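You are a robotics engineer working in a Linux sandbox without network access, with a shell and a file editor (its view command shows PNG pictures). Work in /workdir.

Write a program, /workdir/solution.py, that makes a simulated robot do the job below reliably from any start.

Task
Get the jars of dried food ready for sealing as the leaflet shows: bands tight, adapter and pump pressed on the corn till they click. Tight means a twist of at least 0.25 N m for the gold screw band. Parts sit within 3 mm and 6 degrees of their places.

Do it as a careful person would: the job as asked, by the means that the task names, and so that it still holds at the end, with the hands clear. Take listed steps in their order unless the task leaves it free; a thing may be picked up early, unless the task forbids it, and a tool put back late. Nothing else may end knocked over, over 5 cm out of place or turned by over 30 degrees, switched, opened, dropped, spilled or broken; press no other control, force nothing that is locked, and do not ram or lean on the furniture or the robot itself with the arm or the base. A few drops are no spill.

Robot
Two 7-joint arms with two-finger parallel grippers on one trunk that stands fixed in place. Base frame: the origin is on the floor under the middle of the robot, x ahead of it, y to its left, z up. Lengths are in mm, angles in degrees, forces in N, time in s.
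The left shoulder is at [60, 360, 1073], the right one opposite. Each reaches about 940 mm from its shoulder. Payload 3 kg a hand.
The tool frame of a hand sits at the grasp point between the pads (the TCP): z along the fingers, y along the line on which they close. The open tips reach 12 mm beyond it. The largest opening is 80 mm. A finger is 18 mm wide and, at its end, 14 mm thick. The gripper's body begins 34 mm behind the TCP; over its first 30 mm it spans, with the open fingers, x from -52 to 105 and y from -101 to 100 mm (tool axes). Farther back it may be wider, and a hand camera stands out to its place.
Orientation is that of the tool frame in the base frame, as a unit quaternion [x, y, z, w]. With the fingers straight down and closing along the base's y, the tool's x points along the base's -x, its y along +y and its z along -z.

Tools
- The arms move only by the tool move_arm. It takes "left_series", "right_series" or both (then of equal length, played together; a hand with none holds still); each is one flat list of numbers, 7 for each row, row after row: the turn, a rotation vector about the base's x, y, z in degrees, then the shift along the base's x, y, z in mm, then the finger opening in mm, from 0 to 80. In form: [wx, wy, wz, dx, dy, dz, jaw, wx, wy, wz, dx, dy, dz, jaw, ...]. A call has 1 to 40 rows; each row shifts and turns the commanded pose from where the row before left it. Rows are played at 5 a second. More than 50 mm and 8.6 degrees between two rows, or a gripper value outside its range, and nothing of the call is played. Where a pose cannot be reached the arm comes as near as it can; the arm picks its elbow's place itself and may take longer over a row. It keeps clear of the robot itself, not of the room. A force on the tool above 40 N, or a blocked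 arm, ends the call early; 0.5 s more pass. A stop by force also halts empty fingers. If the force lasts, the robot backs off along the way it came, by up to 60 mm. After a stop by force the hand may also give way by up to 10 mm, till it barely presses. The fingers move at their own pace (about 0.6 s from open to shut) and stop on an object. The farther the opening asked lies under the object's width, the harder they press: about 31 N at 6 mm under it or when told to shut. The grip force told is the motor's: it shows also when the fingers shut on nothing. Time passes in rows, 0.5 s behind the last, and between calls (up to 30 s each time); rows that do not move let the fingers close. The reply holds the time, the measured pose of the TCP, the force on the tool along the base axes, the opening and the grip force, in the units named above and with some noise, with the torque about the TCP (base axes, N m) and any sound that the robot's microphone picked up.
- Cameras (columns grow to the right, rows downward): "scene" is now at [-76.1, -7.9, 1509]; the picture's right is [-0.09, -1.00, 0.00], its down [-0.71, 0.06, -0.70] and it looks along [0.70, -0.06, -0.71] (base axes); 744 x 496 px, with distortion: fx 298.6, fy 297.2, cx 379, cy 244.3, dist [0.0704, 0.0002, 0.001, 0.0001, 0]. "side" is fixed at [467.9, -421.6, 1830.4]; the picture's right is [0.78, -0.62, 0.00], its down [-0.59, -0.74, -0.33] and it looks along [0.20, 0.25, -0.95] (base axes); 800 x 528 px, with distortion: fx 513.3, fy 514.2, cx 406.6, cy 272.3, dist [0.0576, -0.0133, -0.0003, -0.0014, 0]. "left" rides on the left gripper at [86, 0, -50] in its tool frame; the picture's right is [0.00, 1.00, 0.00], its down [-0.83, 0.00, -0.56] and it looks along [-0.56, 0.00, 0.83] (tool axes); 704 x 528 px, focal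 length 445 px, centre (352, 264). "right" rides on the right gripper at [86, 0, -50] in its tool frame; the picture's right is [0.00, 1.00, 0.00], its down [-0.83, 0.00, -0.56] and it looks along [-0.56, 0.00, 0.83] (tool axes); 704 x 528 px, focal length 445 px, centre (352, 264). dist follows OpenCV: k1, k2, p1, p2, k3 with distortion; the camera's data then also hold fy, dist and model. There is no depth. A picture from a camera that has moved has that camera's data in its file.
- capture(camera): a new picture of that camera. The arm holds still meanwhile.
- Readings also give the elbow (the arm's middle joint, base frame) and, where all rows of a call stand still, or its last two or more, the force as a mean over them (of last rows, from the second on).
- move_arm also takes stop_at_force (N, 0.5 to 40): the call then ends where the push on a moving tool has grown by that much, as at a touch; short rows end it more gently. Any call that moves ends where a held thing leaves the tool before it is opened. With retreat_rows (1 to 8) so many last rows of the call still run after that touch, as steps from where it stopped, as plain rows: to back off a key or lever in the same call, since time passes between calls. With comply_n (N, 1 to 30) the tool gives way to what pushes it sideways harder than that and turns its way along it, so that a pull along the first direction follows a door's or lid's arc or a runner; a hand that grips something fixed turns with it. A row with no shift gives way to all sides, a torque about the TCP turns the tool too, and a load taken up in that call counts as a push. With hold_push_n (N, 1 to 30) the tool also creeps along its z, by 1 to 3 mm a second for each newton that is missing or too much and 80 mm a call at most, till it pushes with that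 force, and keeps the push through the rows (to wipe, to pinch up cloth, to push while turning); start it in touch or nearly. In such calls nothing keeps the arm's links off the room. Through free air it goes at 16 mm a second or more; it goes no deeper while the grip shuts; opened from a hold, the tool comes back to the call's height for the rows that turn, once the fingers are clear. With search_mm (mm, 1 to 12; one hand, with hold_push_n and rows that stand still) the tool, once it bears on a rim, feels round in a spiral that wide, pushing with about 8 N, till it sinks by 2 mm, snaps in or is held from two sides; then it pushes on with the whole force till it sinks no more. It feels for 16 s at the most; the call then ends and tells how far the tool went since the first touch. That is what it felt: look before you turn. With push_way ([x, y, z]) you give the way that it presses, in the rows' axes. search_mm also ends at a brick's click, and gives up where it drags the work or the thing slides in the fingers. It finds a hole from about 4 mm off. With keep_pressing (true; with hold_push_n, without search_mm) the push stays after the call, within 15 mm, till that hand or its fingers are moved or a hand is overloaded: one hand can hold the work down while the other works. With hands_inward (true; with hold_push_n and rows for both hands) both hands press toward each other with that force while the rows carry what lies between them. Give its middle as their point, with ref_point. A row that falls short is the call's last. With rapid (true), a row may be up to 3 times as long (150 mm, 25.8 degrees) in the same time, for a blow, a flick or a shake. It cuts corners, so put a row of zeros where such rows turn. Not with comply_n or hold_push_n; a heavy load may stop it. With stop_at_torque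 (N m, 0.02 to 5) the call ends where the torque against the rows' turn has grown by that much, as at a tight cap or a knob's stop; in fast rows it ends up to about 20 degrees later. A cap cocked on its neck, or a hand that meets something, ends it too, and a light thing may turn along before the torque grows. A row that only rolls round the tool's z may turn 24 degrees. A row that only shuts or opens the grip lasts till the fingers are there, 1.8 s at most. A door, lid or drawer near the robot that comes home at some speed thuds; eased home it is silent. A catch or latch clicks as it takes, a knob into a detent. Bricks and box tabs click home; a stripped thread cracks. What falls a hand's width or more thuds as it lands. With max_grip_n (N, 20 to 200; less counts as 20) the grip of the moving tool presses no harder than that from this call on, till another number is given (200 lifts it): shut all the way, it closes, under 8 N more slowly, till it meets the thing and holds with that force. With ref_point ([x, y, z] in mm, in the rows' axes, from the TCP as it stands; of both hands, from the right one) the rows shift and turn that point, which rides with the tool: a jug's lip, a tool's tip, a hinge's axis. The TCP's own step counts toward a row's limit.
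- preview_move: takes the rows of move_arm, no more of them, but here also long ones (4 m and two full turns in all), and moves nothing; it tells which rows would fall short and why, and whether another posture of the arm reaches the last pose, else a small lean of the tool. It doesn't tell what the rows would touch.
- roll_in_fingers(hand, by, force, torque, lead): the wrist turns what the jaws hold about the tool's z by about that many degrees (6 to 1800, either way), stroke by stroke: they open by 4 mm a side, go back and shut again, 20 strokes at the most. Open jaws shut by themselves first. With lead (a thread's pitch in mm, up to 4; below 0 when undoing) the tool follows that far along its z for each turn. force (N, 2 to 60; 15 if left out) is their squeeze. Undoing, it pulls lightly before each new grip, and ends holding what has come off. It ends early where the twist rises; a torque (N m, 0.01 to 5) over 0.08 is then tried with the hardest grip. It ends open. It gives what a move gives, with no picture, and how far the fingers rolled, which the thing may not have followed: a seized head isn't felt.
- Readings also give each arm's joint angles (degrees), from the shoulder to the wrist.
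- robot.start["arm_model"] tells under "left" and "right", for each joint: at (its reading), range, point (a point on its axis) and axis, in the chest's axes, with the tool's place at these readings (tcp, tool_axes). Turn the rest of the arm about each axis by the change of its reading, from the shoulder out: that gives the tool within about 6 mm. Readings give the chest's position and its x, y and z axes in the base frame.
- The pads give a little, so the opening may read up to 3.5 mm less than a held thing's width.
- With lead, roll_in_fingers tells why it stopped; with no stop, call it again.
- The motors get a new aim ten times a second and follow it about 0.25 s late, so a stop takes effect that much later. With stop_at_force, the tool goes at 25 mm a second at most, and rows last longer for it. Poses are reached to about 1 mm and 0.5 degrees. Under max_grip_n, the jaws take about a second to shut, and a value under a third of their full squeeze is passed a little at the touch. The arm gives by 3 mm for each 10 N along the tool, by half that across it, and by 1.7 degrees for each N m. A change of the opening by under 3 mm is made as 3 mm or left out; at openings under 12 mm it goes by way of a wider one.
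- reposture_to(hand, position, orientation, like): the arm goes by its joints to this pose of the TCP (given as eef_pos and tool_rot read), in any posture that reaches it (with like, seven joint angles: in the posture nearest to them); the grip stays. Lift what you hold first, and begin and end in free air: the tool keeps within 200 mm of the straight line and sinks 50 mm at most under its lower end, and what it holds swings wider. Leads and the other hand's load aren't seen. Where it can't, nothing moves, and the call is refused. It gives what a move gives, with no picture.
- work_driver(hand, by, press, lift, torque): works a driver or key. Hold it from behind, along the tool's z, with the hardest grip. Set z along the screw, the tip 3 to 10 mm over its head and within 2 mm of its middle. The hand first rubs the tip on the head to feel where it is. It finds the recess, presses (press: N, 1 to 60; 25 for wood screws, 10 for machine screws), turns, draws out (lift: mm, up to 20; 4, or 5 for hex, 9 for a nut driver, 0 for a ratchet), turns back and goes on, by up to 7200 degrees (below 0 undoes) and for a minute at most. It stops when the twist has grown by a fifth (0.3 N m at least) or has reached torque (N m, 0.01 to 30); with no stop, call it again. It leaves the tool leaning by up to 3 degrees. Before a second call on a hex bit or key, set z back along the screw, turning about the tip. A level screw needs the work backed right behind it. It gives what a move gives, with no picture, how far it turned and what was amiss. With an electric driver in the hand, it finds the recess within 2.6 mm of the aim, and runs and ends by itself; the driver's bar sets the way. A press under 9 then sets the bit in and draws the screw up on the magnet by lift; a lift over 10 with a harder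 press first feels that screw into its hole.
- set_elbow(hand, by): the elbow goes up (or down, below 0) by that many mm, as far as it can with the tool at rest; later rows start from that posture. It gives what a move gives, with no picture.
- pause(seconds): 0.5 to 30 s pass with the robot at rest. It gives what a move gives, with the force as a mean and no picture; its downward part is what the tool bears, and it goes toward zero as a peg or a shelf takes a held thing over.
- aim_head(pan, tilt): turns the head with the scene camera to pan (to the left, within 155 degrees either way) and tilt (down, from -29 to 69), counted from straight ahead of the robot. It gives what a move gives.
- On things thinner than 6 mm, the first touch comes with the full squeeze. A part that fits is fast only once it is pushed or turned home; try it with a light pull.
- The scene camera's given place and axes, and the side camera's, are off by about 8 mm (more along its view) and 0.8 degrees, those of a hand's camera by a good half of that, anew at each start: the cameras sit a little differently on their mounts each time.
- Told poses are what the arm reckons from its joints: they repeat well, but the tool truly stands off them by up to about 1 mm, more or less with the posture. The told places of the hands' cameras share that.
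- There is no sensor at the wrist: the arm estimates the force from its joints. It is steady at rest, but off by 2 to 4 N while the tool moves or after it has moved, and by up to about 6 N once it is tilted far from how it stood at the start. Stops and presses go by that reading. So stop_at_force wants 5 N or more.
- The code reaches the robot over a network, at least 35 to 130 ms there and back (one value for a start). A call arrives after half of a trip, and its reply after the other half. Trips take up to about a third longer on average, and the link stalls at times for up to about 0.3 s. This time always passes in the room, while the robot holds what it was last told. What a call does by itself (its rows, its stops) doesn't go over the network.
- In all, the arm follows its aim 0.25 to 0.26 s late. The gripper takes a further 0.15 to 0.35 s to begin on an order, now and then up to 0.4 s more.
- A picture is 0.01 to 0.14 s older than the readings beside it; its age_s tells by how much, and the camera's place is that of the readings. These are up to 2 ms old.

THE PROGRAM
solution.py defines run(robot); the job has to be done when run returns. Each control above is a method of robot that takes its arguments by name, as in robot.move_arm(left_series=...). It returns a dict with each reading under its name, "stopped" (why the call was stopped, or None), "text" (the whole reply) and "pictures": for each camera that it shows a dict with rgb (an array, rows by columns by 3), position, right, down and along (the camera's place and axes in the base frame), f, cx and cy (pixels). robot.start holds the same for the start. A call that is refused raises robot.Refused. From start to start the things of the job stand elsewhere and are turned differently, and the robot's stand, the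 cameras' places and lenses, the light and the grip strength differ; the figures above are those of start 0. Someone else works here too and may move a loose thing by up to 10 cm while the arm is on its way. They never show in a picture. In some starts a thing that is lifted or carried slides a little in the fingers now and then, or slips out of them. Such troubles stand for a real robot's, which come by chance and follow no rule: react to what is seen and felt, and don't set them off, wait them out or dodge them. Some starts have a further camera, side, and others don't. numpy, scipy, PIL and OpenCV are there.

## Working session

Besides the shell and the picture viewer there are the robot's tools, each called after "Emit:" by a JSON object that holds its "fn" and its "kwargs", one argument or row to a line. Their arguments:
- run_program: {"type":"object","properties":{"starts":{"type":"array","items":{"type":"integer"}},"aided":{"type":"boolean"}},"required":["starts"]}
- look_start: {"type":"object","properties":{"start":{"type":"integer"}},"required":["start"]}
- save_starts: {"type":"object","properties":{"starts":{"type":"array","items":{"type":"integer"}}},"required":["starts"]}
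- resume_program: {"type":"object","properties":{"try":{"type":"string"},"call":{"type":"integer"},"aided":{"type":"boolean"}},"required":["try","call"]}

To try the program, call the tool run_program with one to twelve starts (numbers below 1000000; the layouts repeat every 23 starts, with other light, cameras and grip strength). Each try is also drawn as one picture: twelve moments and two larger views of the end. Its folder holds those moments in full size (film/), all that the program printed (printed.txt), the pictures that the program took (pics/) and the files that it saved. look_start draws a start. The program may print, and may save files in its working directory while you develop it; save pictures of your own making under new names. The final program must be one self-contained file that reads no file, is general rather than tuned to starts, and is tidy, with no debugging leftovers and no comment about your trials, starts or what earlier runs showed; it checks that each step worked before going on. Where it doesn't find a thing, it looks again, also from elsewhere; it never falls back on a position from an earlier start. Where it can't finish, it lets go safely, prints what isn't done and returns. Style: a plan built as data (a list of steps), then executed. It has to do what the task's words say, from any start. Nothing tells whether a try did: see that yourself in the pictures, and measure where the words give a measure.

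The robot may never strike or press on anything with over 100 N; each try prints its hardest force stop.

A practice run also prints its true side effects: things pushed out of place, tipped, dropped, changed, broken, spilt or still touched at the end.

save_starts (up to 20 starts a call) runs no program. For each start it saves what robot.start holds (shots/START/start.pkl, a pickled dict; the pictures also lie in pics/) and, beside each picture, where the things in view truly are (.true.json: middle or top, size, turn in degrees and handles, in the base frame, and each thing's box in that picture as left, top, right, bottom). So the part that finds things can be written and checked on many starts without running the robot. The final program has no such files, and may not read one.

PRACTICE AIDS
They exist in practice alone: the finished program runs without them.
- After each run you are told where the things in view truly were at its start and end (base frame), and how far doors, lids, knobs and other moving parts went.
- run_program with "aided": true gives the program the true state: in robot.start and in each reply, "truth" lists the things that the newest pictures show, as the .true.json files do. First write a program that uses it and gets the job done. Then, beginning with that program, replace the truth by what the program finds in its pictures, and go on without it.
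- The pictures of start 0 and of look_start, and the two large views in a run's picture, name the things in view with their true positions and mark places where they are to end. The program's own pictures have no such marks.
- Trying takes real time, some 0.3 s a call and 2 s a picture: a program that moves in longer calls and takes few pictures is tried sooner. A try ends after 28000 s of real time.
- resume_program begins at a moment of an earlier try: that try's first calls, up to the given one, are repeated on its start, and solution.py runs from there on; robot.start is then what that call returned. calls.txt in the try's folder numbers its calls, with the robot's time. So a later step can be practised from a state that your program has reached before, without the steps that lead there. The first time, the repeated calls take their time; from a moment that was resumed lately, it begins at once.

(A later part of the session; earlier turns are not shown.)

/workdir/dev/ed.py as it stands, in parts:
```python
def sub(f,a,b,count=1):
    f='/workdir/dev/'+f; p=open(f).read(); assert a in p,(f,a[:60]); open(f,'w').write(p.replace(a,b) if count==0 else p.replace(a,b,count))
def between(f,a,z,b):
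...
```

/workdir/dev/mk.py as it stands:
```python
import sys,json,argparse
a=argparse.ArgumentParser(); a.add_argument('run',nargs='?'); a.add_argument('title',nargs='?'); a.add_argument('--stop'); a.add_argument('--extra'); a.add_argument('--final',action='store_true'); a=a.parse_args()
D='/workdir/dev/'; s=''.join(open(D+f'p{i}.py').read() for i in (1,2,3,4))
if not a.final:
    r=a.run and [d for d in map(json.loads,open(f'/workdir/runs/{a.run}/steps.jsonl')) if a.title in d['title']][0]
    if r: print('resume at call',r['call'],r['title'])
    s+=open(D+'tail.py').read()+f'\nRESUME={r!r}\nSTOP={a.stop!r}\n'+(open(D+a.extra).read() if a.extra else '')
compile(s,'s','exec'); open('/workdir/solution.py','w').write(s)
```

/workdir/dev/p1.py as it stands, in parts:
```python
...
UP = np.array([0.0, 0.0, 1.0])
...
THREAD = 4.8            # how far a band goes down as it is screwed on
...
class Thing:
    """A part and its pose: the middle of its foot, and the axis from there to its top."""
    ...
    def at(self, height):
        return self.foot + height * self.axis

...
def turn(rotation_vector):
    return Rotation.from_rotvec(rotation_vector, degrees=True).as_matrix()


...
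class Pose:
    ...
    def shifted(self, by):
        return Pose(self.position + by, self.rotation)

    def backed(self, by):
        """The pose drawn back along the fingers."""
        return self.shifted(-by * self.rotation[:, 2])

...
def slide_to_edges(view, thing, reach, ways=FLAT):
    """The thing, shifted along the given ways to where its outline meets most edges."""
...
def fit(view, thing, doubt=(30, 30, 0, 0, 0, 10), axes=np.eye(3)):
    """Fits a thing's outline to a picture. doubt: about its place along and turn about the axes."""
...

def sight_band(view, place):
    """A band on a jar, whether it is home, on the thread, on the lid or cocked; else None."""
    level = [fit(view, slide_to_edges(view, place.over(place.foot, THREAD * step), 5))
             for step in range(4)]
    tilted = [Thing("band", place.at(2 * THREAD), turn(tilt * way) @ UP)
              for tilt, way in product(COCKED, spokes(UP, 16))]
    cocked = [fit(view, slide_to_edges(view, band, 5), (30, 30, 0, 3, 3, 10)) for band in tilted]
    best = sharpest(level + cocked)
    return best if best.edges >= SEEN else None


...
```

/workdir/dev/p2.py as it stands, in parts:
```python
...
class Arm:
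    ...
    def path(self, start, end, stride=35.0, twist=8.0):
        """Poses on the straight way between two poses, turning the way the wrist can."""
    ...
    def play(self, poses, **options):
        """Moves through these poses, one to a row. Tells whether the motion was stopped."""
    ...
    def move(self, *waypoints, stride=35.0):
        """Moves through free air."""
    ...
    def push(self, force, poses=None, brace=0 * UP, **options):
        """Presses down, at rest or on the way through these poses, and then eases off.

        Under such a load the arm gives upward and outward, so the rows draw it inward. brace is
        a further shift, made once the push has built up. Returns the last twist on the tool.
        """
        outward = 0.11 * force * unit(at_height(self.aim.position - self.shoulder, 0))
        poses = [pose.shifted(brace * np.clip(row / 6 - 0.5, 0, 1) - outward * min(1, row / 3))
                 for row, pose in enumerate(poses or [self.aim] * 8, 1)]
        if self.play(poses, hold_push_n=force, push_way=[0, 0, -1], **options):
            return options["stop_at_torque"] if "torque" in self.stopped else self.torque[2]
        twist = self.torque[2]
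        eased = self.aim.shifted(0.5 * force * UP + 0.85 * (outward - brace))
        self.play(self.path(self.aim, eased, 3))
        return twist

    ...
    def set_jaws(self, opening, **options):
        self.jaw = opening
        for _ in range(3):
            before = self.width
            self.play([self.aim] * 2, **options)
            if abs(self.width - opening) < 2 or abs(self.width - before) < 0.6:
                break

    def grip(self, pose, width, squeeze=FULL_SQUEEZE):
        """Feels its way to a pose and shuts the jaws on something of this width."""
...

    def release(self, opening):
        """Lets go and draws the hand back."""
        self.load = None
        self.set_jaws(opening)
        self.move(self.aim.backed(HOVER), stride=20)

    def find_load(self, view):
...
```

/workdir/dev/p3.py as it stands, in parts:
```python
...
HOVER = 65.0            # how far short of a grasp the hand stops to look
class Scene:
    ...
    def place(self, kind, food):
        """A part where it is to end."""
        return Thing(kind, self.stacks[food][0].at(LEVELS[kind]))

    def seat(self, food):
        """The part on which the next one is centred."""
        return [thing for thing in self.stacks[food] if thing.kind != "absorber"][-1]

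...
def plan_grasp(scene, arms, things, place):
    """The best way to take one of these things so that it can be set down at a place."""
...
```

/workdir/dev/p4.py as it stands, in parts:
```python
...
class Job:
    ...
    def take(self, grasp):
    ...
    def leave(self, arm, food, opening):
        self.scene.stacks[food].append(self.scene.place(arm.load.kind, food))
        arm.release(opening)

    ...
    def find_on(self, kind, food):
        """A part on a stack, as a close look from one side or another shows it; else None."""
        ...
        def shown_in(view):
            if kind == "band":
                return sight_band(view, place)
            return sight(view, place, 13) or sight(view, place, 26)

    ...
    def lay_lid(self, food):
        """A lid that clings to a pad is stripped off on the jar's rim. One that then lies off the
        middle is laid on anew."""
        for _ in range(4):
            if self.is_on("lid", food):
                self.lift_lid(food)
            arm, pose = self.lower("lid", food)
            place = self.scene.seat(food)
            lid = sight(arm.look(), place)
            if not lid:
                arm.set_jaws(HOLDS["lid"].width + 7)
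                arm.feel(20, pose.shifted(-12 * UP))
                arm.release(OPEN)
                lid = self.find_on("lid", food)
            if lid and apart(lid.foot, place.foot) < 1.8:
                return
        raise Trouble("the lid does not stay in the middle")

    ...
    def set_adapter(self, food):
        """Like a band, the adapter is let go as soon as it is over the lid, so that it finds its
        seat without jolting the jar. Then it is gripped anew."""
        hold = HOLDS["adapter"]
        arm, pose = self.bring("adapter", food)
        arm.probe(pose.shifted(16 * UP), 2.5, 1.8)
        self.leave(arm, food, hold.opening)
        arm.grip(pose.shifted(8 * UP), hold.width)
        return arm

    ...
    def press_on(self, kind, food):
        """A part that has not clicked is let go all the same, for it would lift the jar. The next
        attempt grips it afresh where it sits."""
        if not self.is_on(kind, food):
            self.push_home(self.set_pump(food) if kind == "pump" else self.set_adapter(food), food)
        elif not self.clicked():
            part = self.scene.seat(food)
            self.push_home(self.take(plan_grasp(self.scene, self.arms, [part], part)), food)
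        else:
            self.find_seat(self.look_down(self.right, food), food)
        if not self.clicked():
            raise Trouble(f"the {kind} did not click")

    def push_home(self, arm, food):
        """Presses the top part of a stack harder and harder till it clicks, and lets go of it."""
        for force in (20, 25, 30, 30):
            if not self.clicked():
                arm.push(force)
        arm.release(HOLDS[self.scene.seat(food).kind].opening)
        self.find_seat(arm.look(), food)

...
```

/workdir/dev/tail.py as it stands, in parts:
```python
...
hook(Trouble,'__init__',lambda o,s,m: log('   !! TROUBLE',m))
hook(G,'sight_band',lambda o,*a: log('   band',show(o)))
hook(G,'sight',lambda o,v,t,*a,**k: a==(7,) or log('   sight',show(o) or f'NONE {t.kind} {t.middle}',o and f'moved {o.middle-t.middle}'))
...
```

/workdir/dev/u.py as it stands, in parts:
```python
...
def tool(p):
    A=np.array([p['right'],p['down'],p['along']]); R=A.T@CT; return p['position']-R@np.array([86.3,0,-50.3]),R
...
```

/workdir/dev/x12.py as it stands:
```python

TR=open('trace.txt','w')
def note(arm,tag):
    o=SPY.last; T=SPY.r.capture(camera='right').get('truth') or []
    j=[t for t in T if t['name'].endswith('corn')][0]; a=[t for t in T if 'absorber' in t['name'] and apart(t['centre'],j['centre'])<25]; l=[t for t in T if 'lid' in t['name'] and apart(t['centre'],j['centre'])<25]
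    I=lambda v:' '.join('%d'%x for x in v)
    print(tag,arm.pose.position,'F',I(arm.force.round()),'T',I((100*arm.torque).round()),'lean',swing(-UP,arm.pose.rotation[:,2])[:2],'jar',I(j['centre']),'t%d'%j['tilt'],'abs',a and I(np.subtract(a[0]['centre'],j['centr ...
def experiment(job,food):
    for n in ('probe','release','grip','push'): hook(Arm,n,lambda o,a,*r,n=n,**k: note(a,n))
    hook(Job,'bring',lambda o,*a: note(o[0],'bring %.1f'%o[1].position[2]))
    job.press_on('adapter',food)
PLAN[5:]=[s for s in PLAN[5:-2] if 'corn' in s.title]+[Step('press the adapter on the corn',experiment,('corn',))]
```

```bash
cd /workdir/dev; cat ed.py; grep -n "THREAD =\|COCKED =" p1.py; cat > /tmp/e1.py <<'EOF'
import sys; sys.path.insert(0,'/workdir/dev')
from ed import *
sub('p2.py','''        Under such a load the arm gives upward and outward, so the rows draw it inward. brace is
        a further shift, made once the push has built up. Returns the last twist on the tool.
        """
''','''        Under such a load the arm gives upward and outward, so the rows draw it inward. brace is
        a further shift, made once the push has built up. After a click some of the push stays,
        so that the work stands flat as the jaws open. Returns the last twist on the tool.
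        """
        self.clicked = False
''')
sub('p2.py','''        eased = self.aim.shifted(0.5 * force * UP + 0.85 * (outward - brace))
        self.play(self.path(self.aim, eased, 3))
''','''        strain = 0.5 * force * UP + 0.85 * (outward - brace)
        self.play(self.path(self.aim, self.aim.shifted((0.4 if self.clicked else 1) * strain), 3))
''')
EOF
grep -n "heard" p*.py; grep -h "heard" ../runs/0[456]*/log.txt | sed 's/.*heard/heard/' | sort | uniq -c
```

```text
def sub(f,a,b,count=1):
    f='/workdir/dev/'+f; p=open(f).read(); assert a in p,(f,a[:60]); open(f,'w').write(p.replace(a,b) if count==0 else p.replace(a,b,count))
def between(f,a,z,b):
    """replaces from a up to (not including) z"""
    f='/workdir/dev/'+f; p=open(f).read(); i=p.index(a); j=p.index(z,i+1) if z else len(p); open(f,'w').write(p[:i]+b+p[j:])
29:THREAD = 4.8            # how far a band goes down as it is screwed on
30:COCKED = (18.0, 21.5)   # the tilts of a band that hangs on the lid's edge
p2.py:82:        self.heard = ""
p2.py:94:        self.heard += " ".join(line for line in reply["text"].splitlines() if "heard" in line)
p4.py:301:        self.left.heard = self.right.heard = ""
p4.py:306:        return any("snap" in arm.heard for arm in self.arms)
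peek.py:6:        print(tag,[r['right_'+k] for k in ('eef_pos','contact_force','wrist_torque','gripper_width','gripper_force')],[l for l in r['text'].splitlines() if 'heard' in l],[(t['name'][-4:],t['centre'],t['yaw'],t['tilt']) for t in T if np.hypot(*np.subtract(t['centre'],j['centre'])[:2])<20 or 'holder' in t['name']])
    114 heard: snap
      2 heard: thud
```

```bash
cd /workdir/dev; cat > /tmp/e1.py <<'EOF'
import sys; sys.path.insert(0,'/workdir/dev')
from ed import *
sub('p2.py','''        self.heard = ""
''','''        self.clicks = 0
''')
sub('p2.py','''        self.heard += " ".join(line for line in reply["text"].splitlines() if "heard" in line)
''','''        self.clicks += any("snap" in line for line in reply["text"].splitlines() if "heard" in line)
''')
sub('p2.py','''        a further shift, made once the push has built up. Returns the last twist on the tool.
        """
''','''        a further shift, made once the push has built up. After a click some of the push stays,
        so that the work stands flat as the jaws open. Returns the last twist on the tool.
        """
        clicks = self.clicks
''')
sub('p2.py','''        eased = self.aim.shifted(0.5 * force * UP + 0.85 * (outward - brace))
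        self.play(self.path(self.aim, eased, 3))
''','''        share = 0.4 if self.clicks > clicks else 1.0
        eased = self.aim.shifted(share * (0.5 * force * UP + 0.85 * (outward - brace)))
        self.play(self.path(self.aim, eased, 3))
''')
sub('p2.py','''    def release(self, opening):
        """Lets go and draws the hand back."""
        self.load = None
        self.set_jaws(opening)
        self.move(self.aim.backed(HOVER), stride=20)
''','''    def let_go(self, opening):
        self.load = None
        self.set_jaws(opening)

    def release(self, opening):
        """Lets go and draws the hand back."""
        self.let_go(opening)
        self.move(self.aim.backed(HOVER), stride=20)
''')
sub('p4.py','''self.left.heard = self.right.heard = ""''','''self.left.clicks = self.right.clicks = 0''')
sub('p4.py','''any("snap" in arm.heard for arm in self.arms)''','''any(arm.clicks for arm in self.arms)''')
sub('p4.py','''        self.leave(arm, food, hold.opening)
        arm.grip(pose.shifted(8 * UP), hold.width)
''','''        self.scene.stacks[food].append(self.scene.place("adapter", food))
        arm.let_go(hold.opening)
        arm.grip(pose.shifted(8 * UP), hold.width)
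''')
sub('p4.py','''            part = self.scene.seat(food)
            self.push_home(self.take(plan_grasp(self.scene, self.arms, [part], part)), food)
''','''            place = self.scene.seat(food)
            part = self.find_on(kind, food) or place
            self.push_home(self.take(plan_grasp(self.scene, self.arms, [part], place)), food)
''')
sub('p4.py','''            if kind == "band":
                return sight_band(view, place)
''','''            if kind in ("band", "adapter"):
                return sight_collar(view, place)
''')
sub('p1.py','''def sight_band(view, place):
    """A band on a jar, whether it is home, on the thread, on the lid or cocked; else None."""''','''def sight_collar(view, place):
    """A band or the adapter on a jar, whether it is home, rests higher or is cocked; else None."""''')
sub('p1.py','''    tilted = [Thing("band", place.at(2 * THREAD), turn(tilt * way) @ UP)''','''    tilted = [Thing(place.kind, place.at(2 * THREAD), turn(tilt * way) @ UP)''')
sub('p1.py','''    cocked = [fit(view, slide_to_edges(view, band, 5), (30, 30, 0, 3, 3, 10)) for band in tilted]''','''    cocked = [fit(view, slide_to_edges(view, part, 5), (30, 30, 0, 3, 3, 10)) for part in tilted]''')
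sub('tail.py',"'sight_band'","'sight_collar'")
sub('x12.py',"'SNAP'*('snap' in arm.heard)","'SNAP'*arm.clicks")
sub('x12.py',"('probe','release','grip','push')","('probe','let_go','grip','push')")
EOF
python /tmp/e1.py; grep -n sight_band *.py | head; cd ..; python dev/mk.py --extra x12.py
```

```text
b122.py:10:    SPY.truth=[]; print(n,show(sight_band(v,Thing('band',np.array([*xy,843.])))))
final_051.py:505:def sight_band(view, place):
final_051.py:1559:            return sight_band(view, place)
final_057.py:506:def sight_band(view, place):
final_057.py:1579:                return sight_band(view, place)
fp.py:16:                    SEEN=0; res[nxt].append(round(float(sight_band(v,place).edges),2)); SEEN=.62
t20.py:7:    b=sight_band(v,place); print('  now',b and (b.middle-place.foot,round(b.tilt),round(b.edges,2)))
```

Emit:
{"fn": "run_program", "kwargs": {
  "starts": [20,49,131,32,13,54],
  "aided": true
}}

```text
start 20: the program ran to its end; ended at 265 s after 127 calls; force stops 0; side effects: none; picture: runs/073_start20/film.png
truly, at the start (base frame, mm): jar holder middle [712.0, -120.0, 758.0], turned -7.0 degrees; jar of dried corn middle [535.0, 71.0, 793.0], turned -109.0 degrees; oxygen absorber middle [530.0, 290.0, 752.0], turned -90.0 degrees; gold jar lid middle [541.0, -325.0, 758.0], turned -90.0 degrees; jar of dried peas middle [533.0, 200.0, 793.0], turned -46.0 degrees; oxygen absorber middle [588.0, 311.0, 752.0], turned 167.0 degrees; gold jar lid middle [541.0, -425.0, 758.0], turned -90.0 degrees; jar of dried carrots middle [645.0, 85.0, 793.0], turned -90.0 degrees; oxygen absorber middle [722.0, 218.0, 752.0], turned 169.0 degrees; gold jar lid middle [645.0, -325.0, 758.0], turned -90.0 degrees; jar of dried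 beets middle [645.0, 185.0, 793.0], turned -90.0 degrees; oxygen absorber middle [742.0, 301.0, 752.0], turned -116.0 degrees; gold jar lid middle [645.0, -425.0, 758.0], turned -90.0 degrees; gold screw band middle [541.0, -525.0, 753.0], turned -90.0 degrees; gold screw band middle [645.0, -525.0, 753.0], turned -90.0 degrees; gold screw band middle [746.0, -451.0, 753.0], turned -139.0 degrees
truly, at the end (base frame, mm): jar holder middle [674.0, -119.0, 758.0], turned -7.0 degrees; jar of dried corn middle [724.0, -181.0, 808.0], turned -100.0 degrees; oxygen absorber middle [530.0, 290.0, 752.0], turned -90.0 degrees; gold jar lid middle [541.0, -325.0, 758.0], turned -90.0 degrees; jar of dried peas middle [533.0, 200.0, 793.0], turned -46.0 degrees; oxygen absorber middle [588.0, 311.0, 752.0], turned 167.0 degrees; gold jar lid middle [541.0, -425.0, 758.0], turned -90.0 degrees; jar of dried carrots middle [645.0, 85.0, 793.0], turned -90.0 degrees; oxygen absorber middle [722.0, 218.0, 752.0], turned 168.0 degrees; gold jar lid middle [645.0, -325.0, 758.0], turned -90.0 degrees; jar of dried beets middle [645.0, 185.0, 793.0], turned -90.0 degrees; oxygen absorber middle [724.0, -182.0, 835.0], turned -72.0 degrees; gold jar lid middle [724.0, -181.0, 857.0], turned -70.0 degrees; gold screw band middle [541.0, -525.0, 753.0], turned -90.0 degrees; gold screw band middle [645.0, -525.0, 753.0], turned -90.0 degrees; gold screw band middle [746.0, -451.0, 753.0], turned -139.0 degrees
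The jars are ready for sealing.

start 49: the program ran to its end; ended at 250 s after 123 calls; force stops 0; side effects: none; picture: runs/073_start49/film.png
truly, at the start (base frame, mm): jar holder middle [709.0, -174.0, 758.0], turned -84.0 degrees; jar of dried corn middle [591.0, 35.0, 793.0], turned -90.0 degrees; oxygen absorber middle [510.0, 120.0, 748.0], turned -62.0 degrees; gold jar lid middle [592.0, -371.0, 758.0], turned -92.0 degrees; jar of dried peas middle [591.0, 135.0, 793.0], turned -90.0 degrees; oxygen absorber middle [579.0, 224.0, 752.0], turned -93.0 degrees; gold jar lid middle [589.0, -471.0, 758.0], turned -92.0 degrees; jar of dried carrots middle [695.0, 35.0, 793.0], turned -90.0 degrees; oxygen absorber middle [720.0, 240.0, 752.0], turned -90.0 degrees; gold jar lid middle [696.0, -374.0, 758.0], turned -92.0 degrees; jar of dried beets middle [695.0, 135.0, 793.0], turned -90.0 degrees; oxygen absorber middle [820.0, 221.0, 752.0], turned 59.0 degrees; gold jar lid middle [693.0, -474.0, 758.0], turned -92.0 degrees; gold screw band middle [586.0, -571.0, 753.0], turned -92.0 degrees; gold screw band middle [690.0, -574.0, 753.0], turned -92.0 degrees; gold screw band middle [803.0, -533.0, 753.0], turned -167.0 degrees
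truly, at the end (base frame, mm): jar holder middle [630.0, -164.0, 758.0], turned -85.0 degrees; jar of dried corn middle [581.0, -225.0, 808.0], turned 150.0 degrees; oxygen absorber middle [510.0, 120.0, 748.0], turned -62.0 degrees; gold jar lid middle [592.0, -371.0, 758.0], turned -92.0 degrees; jar of dried peas middle [591.0, 135.0, 793.0], turned -90.0 degrees; oxygen absorber middle [579.0, 224.0, 752.0], turned -93.0 degrees; gold jar lid middle [589.0, -471.0, 758.0], turned -92.0 degrees; jar of dried carrots middle [623.0, 60.0, 793.0], turned -90.0 degrees; oxygen absorber middle [580.0, -226.0, 835.0], turned -110.0 degrees; gold jar lid middle [696.0, -374.0, 758.0], turned -92.0 degrees; jar of dried beets middle [695.0, 135.0, 793.0], turned -90.0 degrees; oxygen absorber middle [820.0, 221.0, 752.0], turned 59.0 degrees; gold jar lid middle [580.0, -225.0, 857.0], turned -74.0 degrees; gold screw band middle [586.0, -571.0, 753.0], turned -92.0 degrees; gold screw band middle [690.0, -574.0, 753.0], turned -92.0 degrees; gold screw band middle [803.0, -533.0, 753.0], turned -167.0 degrees
The jars are ready for sealing.

start 131: the program ran to its end; ended at 268 s after 130 calls; force stops 0; side effects: none; picture: runs/073_start131/film.png
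truly, at the start (base frame, mm): jar holder middle [775.0, -177.0, 758.0], turned -95.0 degrees; jar of dried corn middle [654.0, 38.0, 793.0], turned -86.0 degrees; oxygen absorber middle [622.0, 210.0, 752.0], turned -28.0 degrees; gold jar lid middle [641.0, -375.0, 758.0], turned -90.0 degrees; jar of dried peas middle [647.0, 138.0, 793.0], turned -86.0 degrees; oxygen absorber middle [664.0, 271.0, 752.0], turned -173.0 degrees; gold jar lid middle [641.0, -475.0, 758.0], turned -90.0 degrees; jar of dried carrots middle [757.0, 45.0, 793.0], turned -86.0 degrees; oxygen absorber middle [768.0, 251.0, 752.0], turned -86.0 degrees; gold jar lid middle [745.0, -375.0, 758.0], turned -90.0 degrees; jar of dried beets middle [754.0, 174.0, 793.0], turned 180.0 degrees; oxygen absorber middle [864.0, 259.0, 752.0], turned 154.0 degrees; gold jar lid middle [745.0, -475.0, 758.0], turned -90.0 degrees; gold screw band middle [641.0, -575.0, 753.0], turned -90.0 degrees; gold screw band middle [745.0, -575.0, 753.0], turned -90.0 degrees; gold screw band middle [835.0, -523.0, 753.0], turned -170.0 degrees
truly, at the end (base frame, mm): jar holder middle [643.0, -149.0, 758.0], turned -95.0 degrees; jar of dried corn middle [584.0, -202.0, 808.0], turned 174.0 degrees; oxygen absorber middle [622.0, 210.0, 752.0], turned -28.0 degrees; gold jar lid middle [641.0, -375.0, 758.0], turned -90.0 degrees; jar of dried peas middle [647.0, 138.0, 793.0], turned -86.0 degrees; oxygen absorber middle [584.0, -203.0, 835.0], turned -173.0 degrees; gold jar lid middle [641.0, -475.0, 758.0], turned -90.0 degrees; jar of dried carrots middle [757.0, 45.0, 793.0], turned -86.0 degrees; oxygen absorber middle [768.0, 251.0, 752.0], turned -86.0 degrees; gold jar lid middle [745.0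, -375.0, 758.0], turned -90.0 degrees; jar of dried beets middle [754.0, 174.0, 793.0], turned 180.0 degrees; oxygen absorber middle [864.0, 259.0, 752.0], turned 154.0 degrees; gold jar lid middle [585.0, -202.0, 857.0], turned -58.0 degrees; gold screw band middle [641.0, -575.0, 753.0], turned -90.0 degrees; gold screw band middle [745.0, -575.0, 753.0], turned -90.0 degrees; gold screw band middle [835.0, -523.0, 753.0], turned -170.0 degrees
The jars are ready for sealing.

start 32: the program ran to its end; ended at 268 s after 134 calls; force stops 0; side effects: none; picture: runs/073_start32/film.png
truly, at the start (base frame, mm): jar holder middle [729.0, 35.0, 758.0], turned -100.0 degrees; jar of dried corn middle [604.0, 238.0, 793.0], turned -89.0 degrees; oxygen absorber middle [596.0, 462.0, 752.0], turned 77.0 degrees; gold jar lid middle [574.0, -177.0, 758.0], turned -88.0 degrees; jar of dried peas middle [614.0, 339.0, 793.0], turned -98.0 degrees; oxygen absorber middle [665.0, 428.0, 752.0], turned 136.0 degrees; gold jar lid middle [577.0, -277.0, 758.0], turned -88.0 degrees; jar of dried carrots middle [708.0, 240.0, 793.0], turned -89.0 degrees; oxygen absorber middle [737.0, 475.0, 752.0], turned 97.0 degrees; gold jar lid middle [678.0, -173.0, 758.0], turned -88.0 degrees; jar of dried beets middle [705.0, 340.0, 793.0], turned -89.0 degrees; oxygen absorber middle [829.0, 431.0, 752.0], turned 153.0 degrees; gold jar lid middle [681.0, -273.0, 758.0], turned -88.0 degrees; gold screw band middle [581.0, -377.0, 753.0], turned -88.0 degrees; gold screw band middle [685.0, -373.0, 753.0], turned -88.0 degrees; gold screw band middle [783.0, -310.0, 753.0], turned -46.0 degrees
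truly, at the end (base frame, mm): jar holder middle [706.0, 26.0, 758.0], turned -99.0 degrees; jar of dried corn middle [643.0, -22.0, 808.0], turned -118.0 degrees; oxygen absorber middle [642.0, -23.0, 835.0], turned 88.0 degrees; gold jar lid middle [574.0, -177.0, 758.0], turned -88.0 degrees; jar of dried peas middle [614.0, 339.0, 793.0], turned -98.0 degrees; oxygen absorber middle [665.0, 428.0, 752.0], turned 136.0 degrees; gold jar lid middle [577.0, -277.0, 758.0], turned -88.0 degrees; jar of dried carrots middle [708.0, 240.0, 793.0], turned -89.0 degrees; oxygen absorber middle [737.0, 475.0, 752.0], turned 97.0 degrees; gold jar lid middle [678.0, -173.0, 758.0], turned -88.0 degrees; jar of dried beets middle [705.0, 340.0, 793.0], turned -89.0 degrees; oxygen absorber middle [829.0, 431.0, 752.0], turned 153.0 degrees; gold jar lid middle [643.0, -21.0, 857.0], turned -46.0 degrees; gold screw band middle [581.0, -377.0, 753.0], turned -88.0 degrees; gold screw band middle [685.0, -373.0, 753.0], turned -88.0 degrees; gold screw band middle [783.0, -310.0, 753.0], turned -46.0 degrees
The jars are ready for sealing.

start 13: the program ran to its end; ended at 330 s after 155 calls; force stops 0; side effects: none; picture: runs/073_start13/film.png
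truly, at the start (base frame, mm): jar holder middle [817.0, -123.0, 758.0], turned -90.0 degrees; jar of dried corn middle [641.0, 85.0, 793.0], turned -90.0 degrees; oxygen absorber middle [605.0, 307.0, 752.0], turned -130.0 degrees; gold jar lid middle [636.0, -309.0, 758.0], turned -92.0 degrees; jar of dried peas middle [641.0, 185.0, 793.0], turned -90.0 degrees; oxygen absorber middle [703.0, 263.0, 752.0], turned -11.0 degrees; gold jar lid middle [632.0, -409.0, 758.0], turned -92.0 degrees; jar of dried carrots middle [745.0, 85.0, 793.0], turned -90.0 degrees; oxygen absorber middle [771.0, 263.0, 752.0], turned 20.0 degrees; gold jar lid middle [740.0, -313.0, 758.0], turned -92.0 degrees; jar of dried beets middle [745.0, 185.0, 793.0], turned -90.0 degrees; oxygen absorber middle [858.0, 220.0, 752.0], turned -162.0 degrees; gold jar lid middle [736.0, -413.0, 758.0], turned -92.0 degrees; gold screw band middle [628.0, -509.0, 753.0], turned -92.0 degrees; gold screw band middle [727.0, -502.0, 753.0], turned 74.0 degrees; gold screw band middle [836.0, -517.0, 753.0], turned -92.0 degrees
truly, at the end (base frame, mm): jar holder middle [686.0, -96.0, 758.0], turned -90.0 degrees; jar of dried corn middle [631.0, -154.0, 808.0], turned -170.0 degrees; oxygen absorber middle [605.0, 307.0, 752.0], turned -130.0 degrees; gold jar lid middle [636.0, -309.0, 758.0], turned -92.0 degrees; jar of dried peas middle [641.0, 185.0, 793.0], turned -90.0 degrees; oxygen absorber middle [703.0, 263.0, 752.0], turned -11.0 degrees; gold jar lid middle [632.0, -409.0, 758.0], turned -92.0 degrees; jar of dried carrots middle [745.0, 85.0, 793.0], turned -90.0 degrees; oxygen absorber middle [771.0, 263.0, 752.0], turned 20.0 degrees; gold jar lid middle [740.0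, -313.0, 758.0], turned -92.0 degrees; jar of dried beets middle [745.0, 185.0, 793.0], turned -90.0 degrees; oxygen absorber middle [632.0, -155.0, 835.0], turned 128.0 degrees; gold jar lid middle [632.0, -154.0, 857.0], turned -80.0 degrees; gold screw band middle [628.0, -509.0, 753.0], turned -92.0 degrees; gold screw band middle [727.0, -502.0, 753.0], turned 74.0 degrees; gold screw band middle [836.0, -517.0, 753.0], turned -92.0 degrees
lay an absorber on the corn: the absorber is not to be seen in the jar
The jars are ready for sealing.

start 54: the program ran to its end; ended at 262 s after 128 calls; force stops 0; side effects: none; picture: runs/073_start54/film.png
truly, at the start (base frame, mm): jar holder middle [693.0, -29.0, 758.0], turned -92.0 degrees; jar of dried corn middle [541.0, 185.0, 793.0], turned -90.0 degrees; oxygen absorber middle [526.0, 411.0, 752.0], turned -61.0 degrees; gold jar lid middle [521.0, -227.0, 758.0], turned -89.0 degrees; jar of dried peas middle [541.0, 285.0, 793.0], turned -90.0 degrees; oxygen absorber middle [617.0, 404.0, 752.0], turned -12.0 degrees; gold jar lid middle [522.0, -327.0, 758.0], turned -89.0 degrees; jar of dried carrots middle [645.0, 185.0, 793.0], turned -90.0 degrees; oxygen absorber middle [676.0, 370.0, 752.0], turned 167.0 degrees; gold jar lid middle [625.0, -226.0, 758.0], turned -89.0 degrees; jar of dried beets middle [645.0, 285.0, 793.0], turned -90.0 degrees; oxygen absorber middle [771.0, 380.0, 752.0], turned -63.0 degrees; gold jar lid middle [626.0, -326.0, 758.0], turned -89.0 degrees; gold screw band middle [523.0, -427.0, 753.0], turned -89.0 degrees; gold screw band middle [627.0, -426.0, 753.0], turned -89.0 degrees; gold screw band middle [715.0, -387.0, 753.0],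 turned -83.0 degrees
truly, at the end (base frame, mm): jar holder middle [679.0, -28.0, 758.0], turned -92.0 degrees; jar of dried corn middle [623.0, -84.0, 808.0], turned -120.0 degrees; oxygen absorber middle [526.0, 411.0, 752.0], turned -61.0 degrees; gold jar lid middle [521.0, -227.0, 758.0], turned -89.0 degrees; jar of dried peas middle [541.0, 285.0, 793.0], turned -90.0 degrees; oxygen absorber middle [617.0, 404.0, 752.0], turned -12.0 degrees; gold jar lid middle [522.0, -327.0, 758.0], turned -89.0 degrees; jar of dried carrots middle [645.0, 185.0, 793.0], turned -90.0 degrees; oxygen absorber middle [676.0, 370.0, 752.0], turned 167.0 degrees; gold jar lid middle [625.0, -226.0, 758.0], turned -89.0 degrees; jar of dried beets middle [645.0, 285.0, 793.0], turned -90.0 degrees; oxygen absorber middle [622.0, -86.0, 835.0], turned -143.0 degrees; gold jar lid middle [622.0, -83.0, 857.0], turned -50.0 degrees; gold screw band middle [523.0, -427.0, 753.0], turned -89.0 degrees; gold screw band middle [627.0, -426.0, 753.0], turned -89.0 degrees; gold screw band middle [715.0, -387.0, 753.0], turned -83.0 degrees
The jars are ready for sealing.
```

```bash
cd /workdir; for r in runs/073_*; do echo == $r; tail -n +2 $r/trace.txt | sed 's/T .*lean \[[^]]*\]//' ; done; grep -n "TROUBLE" -B14 -A6 runs/073_start13/log.txt | cut -c1-160
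```

```text
== runs/073_start13
bring 887.5 [ 631.4 -153.9  913.4] F -2 0 0  jar 632 -154 808 t0 abs 0 -1 27 lid 0 0 49  
probe [ 631.3 -153.9  903.1] F 0 1 -1  jar 632 -154 808 t0 abs 0 -1 27 lid 0 0 49  
let_go [ 631.4 -154.   903.2] F -1 1 1  jar 632 -154 808 t0 abs 0 -1 27 lid 0 0 49  
grip [ 631.4 -154.   896. ] F -1 2 2  jar 632 -154 808 t0 abs 0 -1 27 lid 0 0 49  
push [ 631.3 -154.3  890.1] F 0 2 3  jar 632 -154 808 t0 abs 0 -1 27 lid 0 0 49  
push [ 631.3 -153.8  885.2] F 3 1 13  jar 631 -154 808 t0 abs 1 -1 27 lid 1 0 49 SNAP 
let_go [ 631.1 -153.8  885.1] F -1 1 1  jar 631 -154 808 t0 abs 1 -1 27 lid 1 0 49 SNAP 
== runs/073_start131
bring 887.0 [ 583.9 -204.8  913. ] F -1 1 -1  jar 585 -202 808 t0 abs -1 0 27 lid 0 0 49  
probe [ 583.9 -204.7  902.3] F -1 1 0  jar 585 -202 808 t0 abs -1 0 27 lid -1 0 49  
let_go [ 583.8 -204.7  902.3] F -1 1 0  jar 584 -202 808 t0 abs 0 -1 27 lid 0 0 49  
grip [ 583.5 -205.   895.7] F -1 1 2  jar 585 -202 808 t0 abs -1 -1 27 lid 0 0 49  
push [ 583.  -204.9  886.6] F -1 -2 6  jar 584 -202 808 t0 abs 0 -1 27 lid 1 0 49 SNAP 
let_go [ 583.  -204.9  886.6] F -1 0 -1  jar 584 -202 808 t0 abs 0 -1 27 lid 1 0 49 SNAP 
== runs/073_start20
bring 888.7 [ 724.6 -180.7  915.7] F -1 0 1  jar 724 -181 808 t0 abs 0 0 27 lid 0 0 49  
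probe [ 724.2 -181.   904.5] F 1 0 1  jar 724 -181 808 t0 abs 0 0 27 lid 0 0 49  
let_go [ 724.2 -181.1  904.6] F 0 0 2  jar 724 -181 808 t0 abs 0 -2 27 lid 0 0 49  
grip [ 724.3 -180.7  896.7] F -1 0 1  jar 724 -181 808 t0 abs 0 -2 27 lid 0 0 49  
push [ 724.4 -180.8  890.4] F 0 1 4  jar 724 -181 808 t0 abs 1 -2 27 lid 0 0 49  
push [ 724.2 -180.9  885.5] F 1 -1 18  jar 724 -181 808 t0 abs 1 -2 27 lid 0 0 49 SNAP 
let_go [ 724.2 -180.9  885.4] F 1 1 2  jar 724 -181 808 t0 abs 0 -1 27 lid 0 0 49 SNAP 
== runs/073_start32
bring 888.3 [641.5 -22.2 913.3] F 0 0 0  jar 643 -21 808 t0 abs 0 0 27 lid 0 -1 49  
probe [641.7 -22.1 903.9] F -1 -1 0  jar 643 -21 808 t0 abs 0 0 27 lid 0 -1 49  
let_go [641.7 -22.1 904. ] F 0 -1 0  jar 643 -22 808 t0 abs -1 -1 27 lid 0 0 49  
grip [641.8 -22.8 896.7] F -1 1 0  jar 643 -22 808 t0 abs -1 -1 27 lid 0 1 49  
push [642.2 -22.8 888.9] F -1 0 4  jar 643 -22 808 t0 abs -1 -1 27 lid 0 1 49  
push [641.9 -23.3 884.4] F 1 0 17  jar 643 -21 808 t0 abs -1 -2 27 lid 0 0 49 SNAP 
let_go [641.8 -23.4 884.4] F 0 0 0  jar 643 -22 808 t0 abs -1 -1 27 lid 0 1 49 SNAP 
== runs/073_start49
bring 887.9 [ 580.4 -225.   912.9] F 1 0 0  jar 581 -225 808 t0 abs 1 -1 27 lid 0 0 49  
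probe [ 580.2 -226.2  903.7] F 1 0 0  jar 581 -225 808 t0 abs 1 -1 27 lid 0 0 49  
let_go [ 580.3 -225.8  903.7] F 2 0 0  jar 581 -225 808 t0 abs -1 -1 27 lid -1 0 49  
grip [ 580.8 -225.4  896.2] F -1 -1 0  jar 581 -225 808 t0 abs -1 -1 27 lid -1 0 49  
push [ 581.  -225.8  889. ] F 0 -1 0  jar 581 -225 808 t0 abs -1 -1 27 lid -1 0 49  
push [ 580.6 -225.6  884.4] F 3 0 13  jar 581 -225 808 t0 abs -1 -1 27 lid -1 0 49 SNAP 
let_go [ 580.5 -225.7  884.3] F 1 1 0  jar 581 -225 808 t0 abs -1 -1 27 lid -1 0 49 SNAP 
== runs/073_start54
bring 885.8 [623.3 -81.7 911.8] F -1 1 -2  jar 623 -82 808 t0 abs 1 -1 27 lid 0 -1 49  
probe [623.3 -81.7 901.7] F 0 0 -1  jar 623 -82 808 t0 abs 1 -1 27 lid 0 -1 49  
let_go [623.3 -81.7 901.7] F 0 0 -1  jar 623 -83 808 t0 abs -1 -1 27 lid 0 1 49  
grip [623.4 -81.5 894.7] F -1 0 2  jar 623 -83 808 t0 abs 0 -2 27 lid 0 0 49  
push [624.1 -81.8 889.2] F -2 1 -2  jar 623 -84 811 t0 abs 1 -1 27 lid 1 1 48 SNAP 
let_go [623.3 -81.7 888.9] F -2 2 -2  jar 623 -84 808 t0 abs -1 -2 27 lid -1 1 49 SNAP 
104- #73 186s l move2 max_grip_n=200 [856.7 220.2 764. ] F [1 1 3] Tz -0.17 w 34.4 j3 -11 ey 285 
105- #74 186s l move2 max_grip_n=200 [856.7 220.2 764. ] F [1 1 3] Tz -0.16 w 34.4 j3 -11 ey 285 
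106- #75 191s l move18 [ 630.6 -153.2  932. ] F [2 1 3] Tz -0.25 w 34.4 j3 4 ey 184 
107- #76 LOOK left
108-   load [-1.9 -0.4  8.7] pitch -9.9 absorber [ 630.1 -156.7  919.8] tilt 0.3@67 e1.08 c0.16 err [-0.9 -2.7 -0.2]
109-   sight corn [ 631.2 -154.7  808. ] tilt 0.0@-77 e0.84 c0.74 err [-0.8 -0.7  0. ] moved [0.7 0.1 0. ]
110-   sight corn [ 631.2 -154.7  808. ] tilt 0.0@-77 e0.84 c0.74 err [-0.8 -0.7  0. ] moved [0.7 0.1 0. ]
111- #77 192s l move3 [ 631.8 -151.1  882.7] F [3 1 2] Tz -0.09 w 34.4 j3 4 ey 177 
112- #78 193s l move3 stop_at_force=7 [ 631.6 -151.   871.9] F [1 1 1] Tz -0.11 w 34.4 j3 4 ey 177 
113- #79 195s l move2 [ 631.7 -151.   872. ] F [1 1 1] Tz -0.10 w 38.4 j3 4 ey 176 
114- #80 196s l move4 [ 632.  -140.   935.2] F [3 1 2] Tz -0.10 w 38.4 j3 4 ey 191 
115- #81 LOOK left
116-   sight corn [ 631.1 -154.8  808. ] tilt 0.0@86 e0.84 c0.17 err [-0.9 -0.8  0. ] moved [-0.1 -0.   0. ]
117-   sight NONE absorber [ 631.1 -154.8  835. ] None
118:   !! TROUBLE the absorber is not to be seen in the jar
119- #82 200s l move17 [ 529.5  343.5 1040.7] F [2 1 2] Tz 0.02 w 38.4 j3 -14 ey 375 
120- #83 205s r move19 [ 694.8 -105.8 1051.4] F [-1  0  0] Tz 0.03 w 63.9 j3 24 ey -298 
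121- #84 LOOK right
122-   holder [688. -96. 759.] 0 0.66
123-   sight peas ring [632.  -39.3 768.2] tilt 0.0@-126 e1.08 c1.00  moved [ 1.3 -0.6 -0. ]
124-   sight corn [ 631.7 -154.2  808. ] tilt 0.0@88 e1.00 c0.29 err [-0.3 -0.2  0. ] moved [ 1.  -0.9  0. ]
```

```bash
cd /workdir; for s in 54 131 20; do grep -A40 "== press the adapter" runs/073_start$s/log.txt | grep -v "LOOK" | sed -n '/row\|hold_push\|move[345] /p' | cut -c1-150 | tail -7; echo; done; for r in runs/068_*; do echo == $r; sed 's/T .*lean \[[^]]*\]//' $r/trace.txt | cut -c1-120 | head -24; done
```

```text
 #110 244s r move5 [623.3 -81.7 911.8] F [-1  1 -2] Tz -0.08 w 33.0 j3 16 ey -295 
 #111 245s r move3 stop_at_force=6 [623.3 -81.7 901.7] F [ 0  0 -1] Tz -0.07 w 33.0 j3 16 ey -294 
 #113 248s r move3 stop_at_force=8 [624.1 -81.7 893.4] F [ 0  1 -1] Tz -0.15 w 52.1 j3 16 ey -293 
 #116 253s r move8 hold_push_n=20 [622.9 -81.5 887.3] F [-3 -1 16] Tz -0.14 w 33.3 j3 16 ey -292 
 #117 255s r move4 [624.1 -81.8 889.2] F [-2  1 -2] Tz -0.15 w 33.3 j3 16 ey -294  heard: snap
 #119 259s r move4 [623.9 -80.1 953.3] F [ 0  0 -2] Tz -0.16 w 52.1 j3 17 ey -299 

 #112 251s r move5 [ 583.9 -204.8  913. ] F [-1  1 -1] Tz 0.27 w 33.4 j3 19 ey -343 
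 #113 253s r move3 stop_at_force=6 [ 583.9 -204.7  902.3] F [-1  1  0] Tz 0.15 w 33.4 j3 19 ey -343 
 #115 255s r move3 stop_at_force=8 [ 583.3 -204.7  895. ] F [-1  1  0] Tz 0.11 w 52.3 j3 19 ey -342 
 #118 260s r move8 hold_push_n=20 [ 583.1 -205.   887.1] F [ 0  1 15] Tz 0.07 w 33.6 j3 19 ey -343  heard: snap
 #121 264s r move4 [ 576.2 -213.9  947. ] F [ 0  1 -1] Tz -0.08 w 51.4 j3 20 ey -342 

 #106 244s r move5 [ 724.6 -180.7  915.7] F [-1  0  1] Tz -0.01 w 33.0 j3 15 ey -328 
 #107 245s r move3 stop_at_force=6 [ 724.2 -181.   904.5] F [1 0 1] Tz 0.13 w 33.0 j3 14 ey -327 
 #109 248s r move3 stop_at_force=8 [ 724.4 -180.5  896.5] F [ 0 -1  1] Tz 0.01 w 52.0 j3 14 ey -326 
 #112 253s r move8 hold_push_n=20 [ 723.9 -180.8  890.3] F [ 0  0 19] Tz 0.12 w 33.7 j3 14 ey -327 
 #113 254s r move4 [ 724.4 -180.8  890.4] F [0 1 4] Tz 0.14 w 33.7 j3 14 ey -327 
 #114 257s r move8 hold_push_n=25 [ 724.2 -180.9  885.6] F [-2 -2 24] Tz 0.12 w 33.7 j3 14 ey -327  heard: snap
 #117 261s r move4 [ 722.3 -180.3  941.7] F [0 0 0] Tz 0.02 w 51.3 j3 15 ey -328 

== runs/068_start131
in 885.8 [ 584.7 -204.2  898.6] F -2 0 3  jar 585 -203 808 t0 abs -1 -2 27 lid 0 0 49  
0 [ 584.6 -204.5  897.8] F -2 0 3  jar 584 -203 808 t0 abs 0 -2 27 lid 0 -1 49  
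1 [ 584.7 -204.3  896.7] F -3 0 6  jar 585 -203 808 t0 abs -1 -2 27 lid 0 0 49  
2 [ 584.2 -204.4  895.2] F -1 0 5  jar 584 -203 808 t0 abs 0 -2 27 lid 0 -1 49  
3 [ 584.5 -204.5  893. ] F -1 -1 6  jar 584 -203 808 t0 abs 0 -2 27 lid 0 -1 49  
4 [ 584.5 -204.5  893. ] F -1 0 8  jar 584 -203 808 t0 abs 0 -2 27 lid 0 -1 49  
5 [ 583.9 -204.3  892.4] F -2 0 11  jar 584 -203 808 t0 abs 0 -2 27 lid 0 -1 49  
6 [ 584.  -204.3  892.3] F -3 0 13  jar 585 -203 808 t0 abs -1 -2 27 lid -1 -1 49  
7 [ 584.  -204.5  891.6] F -2 -1 15  jar 585 -203 808 t0 abs -1 -2 27 lid -1 -1 49  
8 [ 584.  -204.5  891.2] F -2 -1 18  jar 585 -203 808 t0 abs -1 -2 27 lid -1 -1 49  
9 [ 584.1 -204.6  889.2] F -2 2 16  jar 585 -203 808 t0 abs -1 -2 27 lid -1 -1 49  
10 [ 584.  -204.4  888.2] F 0 -1 16  jar 585 -203 808 t0 abs -1 -2 27 lid -1 -1 49 SNAP 
eased [ 583.1 -204.   888. ] F 2 0 1  jar 584 -203 808 t0 abs -1 -1 27 lid -1 0 49 SNAP 
left [ 575.7 -214.6  950.4] F 0 1 0  jar 584 -203 808 t0 abs -1 -1 27 lid -1 0 49 SNAP 
== runs/068_start20
in 888.7 [ 726.1 -179.1  902.1] F -1 0 2  jar 726 -180 808 t0 abs -2 -1 27 lid 0 0 49  
0 [ 726.3 -179.   901.1] F -2 0 4  jar 726 -180 808 t0 abs -2 -1 27 lid 0 0 49  
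1 [ 726.  -179.1  900.5] F -2 0 6  jar 726 -180 808 t0 abs -2 -1 27 lid 0 0 49  
2 [ 725.8 -179.1  898.5] F 0 0 6  jar 726 -180 808 t0 abs -2 -1 27 lid 0 0 49  
3 [ 725.9 -179.1  896.7] F 0 -1 7  jar 726 -180 808 t0 abs -2 -1 27 lid 0 0 49  
4 [ 725.9 -179.1  896.6] F 0 -1 8  jar 726 -180 808 t0 abs -2 -1 27 lid 0 0 49  
5 [ 726.  -179.   896.1] F -1 -1 10  jar 726 -180 808 t0 abs -2 -1 27 lid 0 0 49  
6 [ 726.1 -179.   895.7] F -2 -1 12  jar 726 -180 808 t0 abs -1 -1 27 lid 0 0 49  
7 [ 726.1 -179.   895.1] F -4 -1 15  jar 726 -180 808 t0 abs -1 -1 27 lid 0 0 49  
8 [ 725.9 -179.1  894.9] F 0 0 15  jar 726 -180 808 t0 abs -1 -1 27 lid 0 0 49  
9 [ 725.9 -179.1  894.7] F -1 0 17  jar 726 -180 808 t0 abs -1 -1 27 lid 0 0 49  
10 [ 725.9 -179.   894.5] F -2 0 19  jar 726 -180 808 t0 abs -1 -1 27 lid 0 0 49  
11 [ 725.9 -178.8  891.2] F -1 0 17  jar 726 -180 808 t0 abs -1 -1 27 lid 0 0 49 SNAP 
eased [ 724.9 -179.1  891.2] F 0 0 1  jar 725 -180 808 t0 abs -1 -1 27 lid 0 0 49 SNAP 
left [ 724.  -178.8  956.6] F -1 0 0  jar 724 -180 808 t0 abs -1 -1 27 lid 0 0 49 SNAP 
== runs/068_start32
in 888.8 [574.1 -15.3 902.2] F 0 0 1  jar 575 -15 808 t0 abs 0 0 27 lid 0 0 49  
0 [574.2 -15.1 901.1] F -1 -1 3  jar 575 -15 808 t0 abs 0 1 27 lid 0 0 49  
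1 [574.1 -15.1 900.3] F -1 0 5  jar 575 -15 808 t0 abs 0 1 27 lid 0 0 49  
2 [574.2 -15.2 897.9] F -2 -1 4  jar 575 -15 808 t0 abs 0 1 27 lid 0 0 49  
3 [574.3 -15.2 896.4] F -2 0 6  jar 575 -15 808 t0 abs 0 1 27 lid 0 0 49  
4 [574.2 -15.2 896.2] F -1 -2 8  jar 575 -15 808 t0 abs 0 1 27 lid 0 0 49  
5 [573.9 -15.4 895.8] F 0 0 9  jar 575 -15 808 t0 abs 0 1 27 lid 0 0 49  
6 [573.9 -15.4 895.4] F -1 -1 12  jar 575 -15 808 t0 abs 0 1 27 lid 0 0 49  
7 [574.1 -15.3 895. ] F -2 -1 14  jar 575 -15 808 t0 abs 0 1 27 lid 0 0 49  
8 [574.1 -15.2 894.6] F -2 -2 16  jar 575 -15 808 t0 abs 0 1 27 lid 0 0 49  
9 [574.1 -15.2 894.3] F 0 -1 18  jar 575 -15 808 t0 abs 0 1 27 lid 0 0 49  
10 [574.1 -15.2 894.1] F -1 -1 19  jar 575 -15 808 t0 abs 0 1 27 lid 0 0 49  
11 [573.8 -15.4 890.2] F 0 1 15  jar 575 -15 808 t0 abs 0 1 27 lid 0 0 49 SNAP 
eased [573.8 -15.6 890.2] F 2 2 2  jar 575 -15 808 t0 abs 0 1 27 lid 0 0 49 SNAP 
left [572.6 -15.5 953.5] F 0 0 0  jar 575 -15 808 t0 abs 0 1 27 lid 0 0 49 SNAP 
== runs/068_start49
in 884.9 [ 582.2 -228.   897.6] F 0 3 1  jar 582 -228 808 t0 abs 1 0 27 lid 0 0 49  
0 [ 582.1 -226.8  895.7] F -1 2 0  jar 582 -227 808 t0 abs -2 -4 27 lid 0 -1 49  
1 [ 582.  -226.8  895.7] F -2 1 5  jar 582 -227 808 t0 abs -2 -4 27 lid 0 -1 49  
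2 [ 582.  -226.9  894.4] F 0 0 7  jar 582 -227 808 t0 abs -2 -4 27 lid 0 -1 49  
3 [ 582.5 -226.9  893.5] F -1 1 8  jar 582 -227 808 t0 abs -2 -4 27 lid 0 -1 49  
4 [ 582.4 -226.8  893. ] F 0 0 10  jar 582 -227 808 t0 abs -2 -4 27 lid 0 -1 49  
5 [ 582.1 -226.9  892.4] F 0 0 12  jar 582 -227 808 t0 abs -2 -4 27 lid 0 -1 49  
6 [ 582.1 -226.9  892. ] F 0 0 15  jar 582 -227 808 t0 abs -2 -4 27 lid 0 -1 49  
7 [ 582.  -226.6  891.6] F -1 0 17  jar 582 -227 808 t0 abs -2 -4 27 lid 0 -1 49  
8 [ 582.2 -226.4  891.3] F -2 0 18  jar 582 -227 808 t0 abs -2 -4 27 lid 0 -1 49  
9 [ 582.6 -226.2  890.7] F -2 -1 20  jar 582 -227 808 t0 abs -2 -4 27 lid 0 -1 49  
10 [ 582.4 -226.3  887.6] F 2 0 16  jar 582 -227 808 t0 abs -2 -4 27 lid 0 -1 49 SNAP 
eased [ 582.8 -226.3  887.6] F 2 1 2  jar 582 -227 808 t0 abs -1 -3 27 lid 0 -1 49 SNAP 
left [ 583.2 -224.2  951.7] F 2 0 -1  jar 582 -227 808 t0 abs -2 -3 27 lid 0 0 49 SNAP 
```

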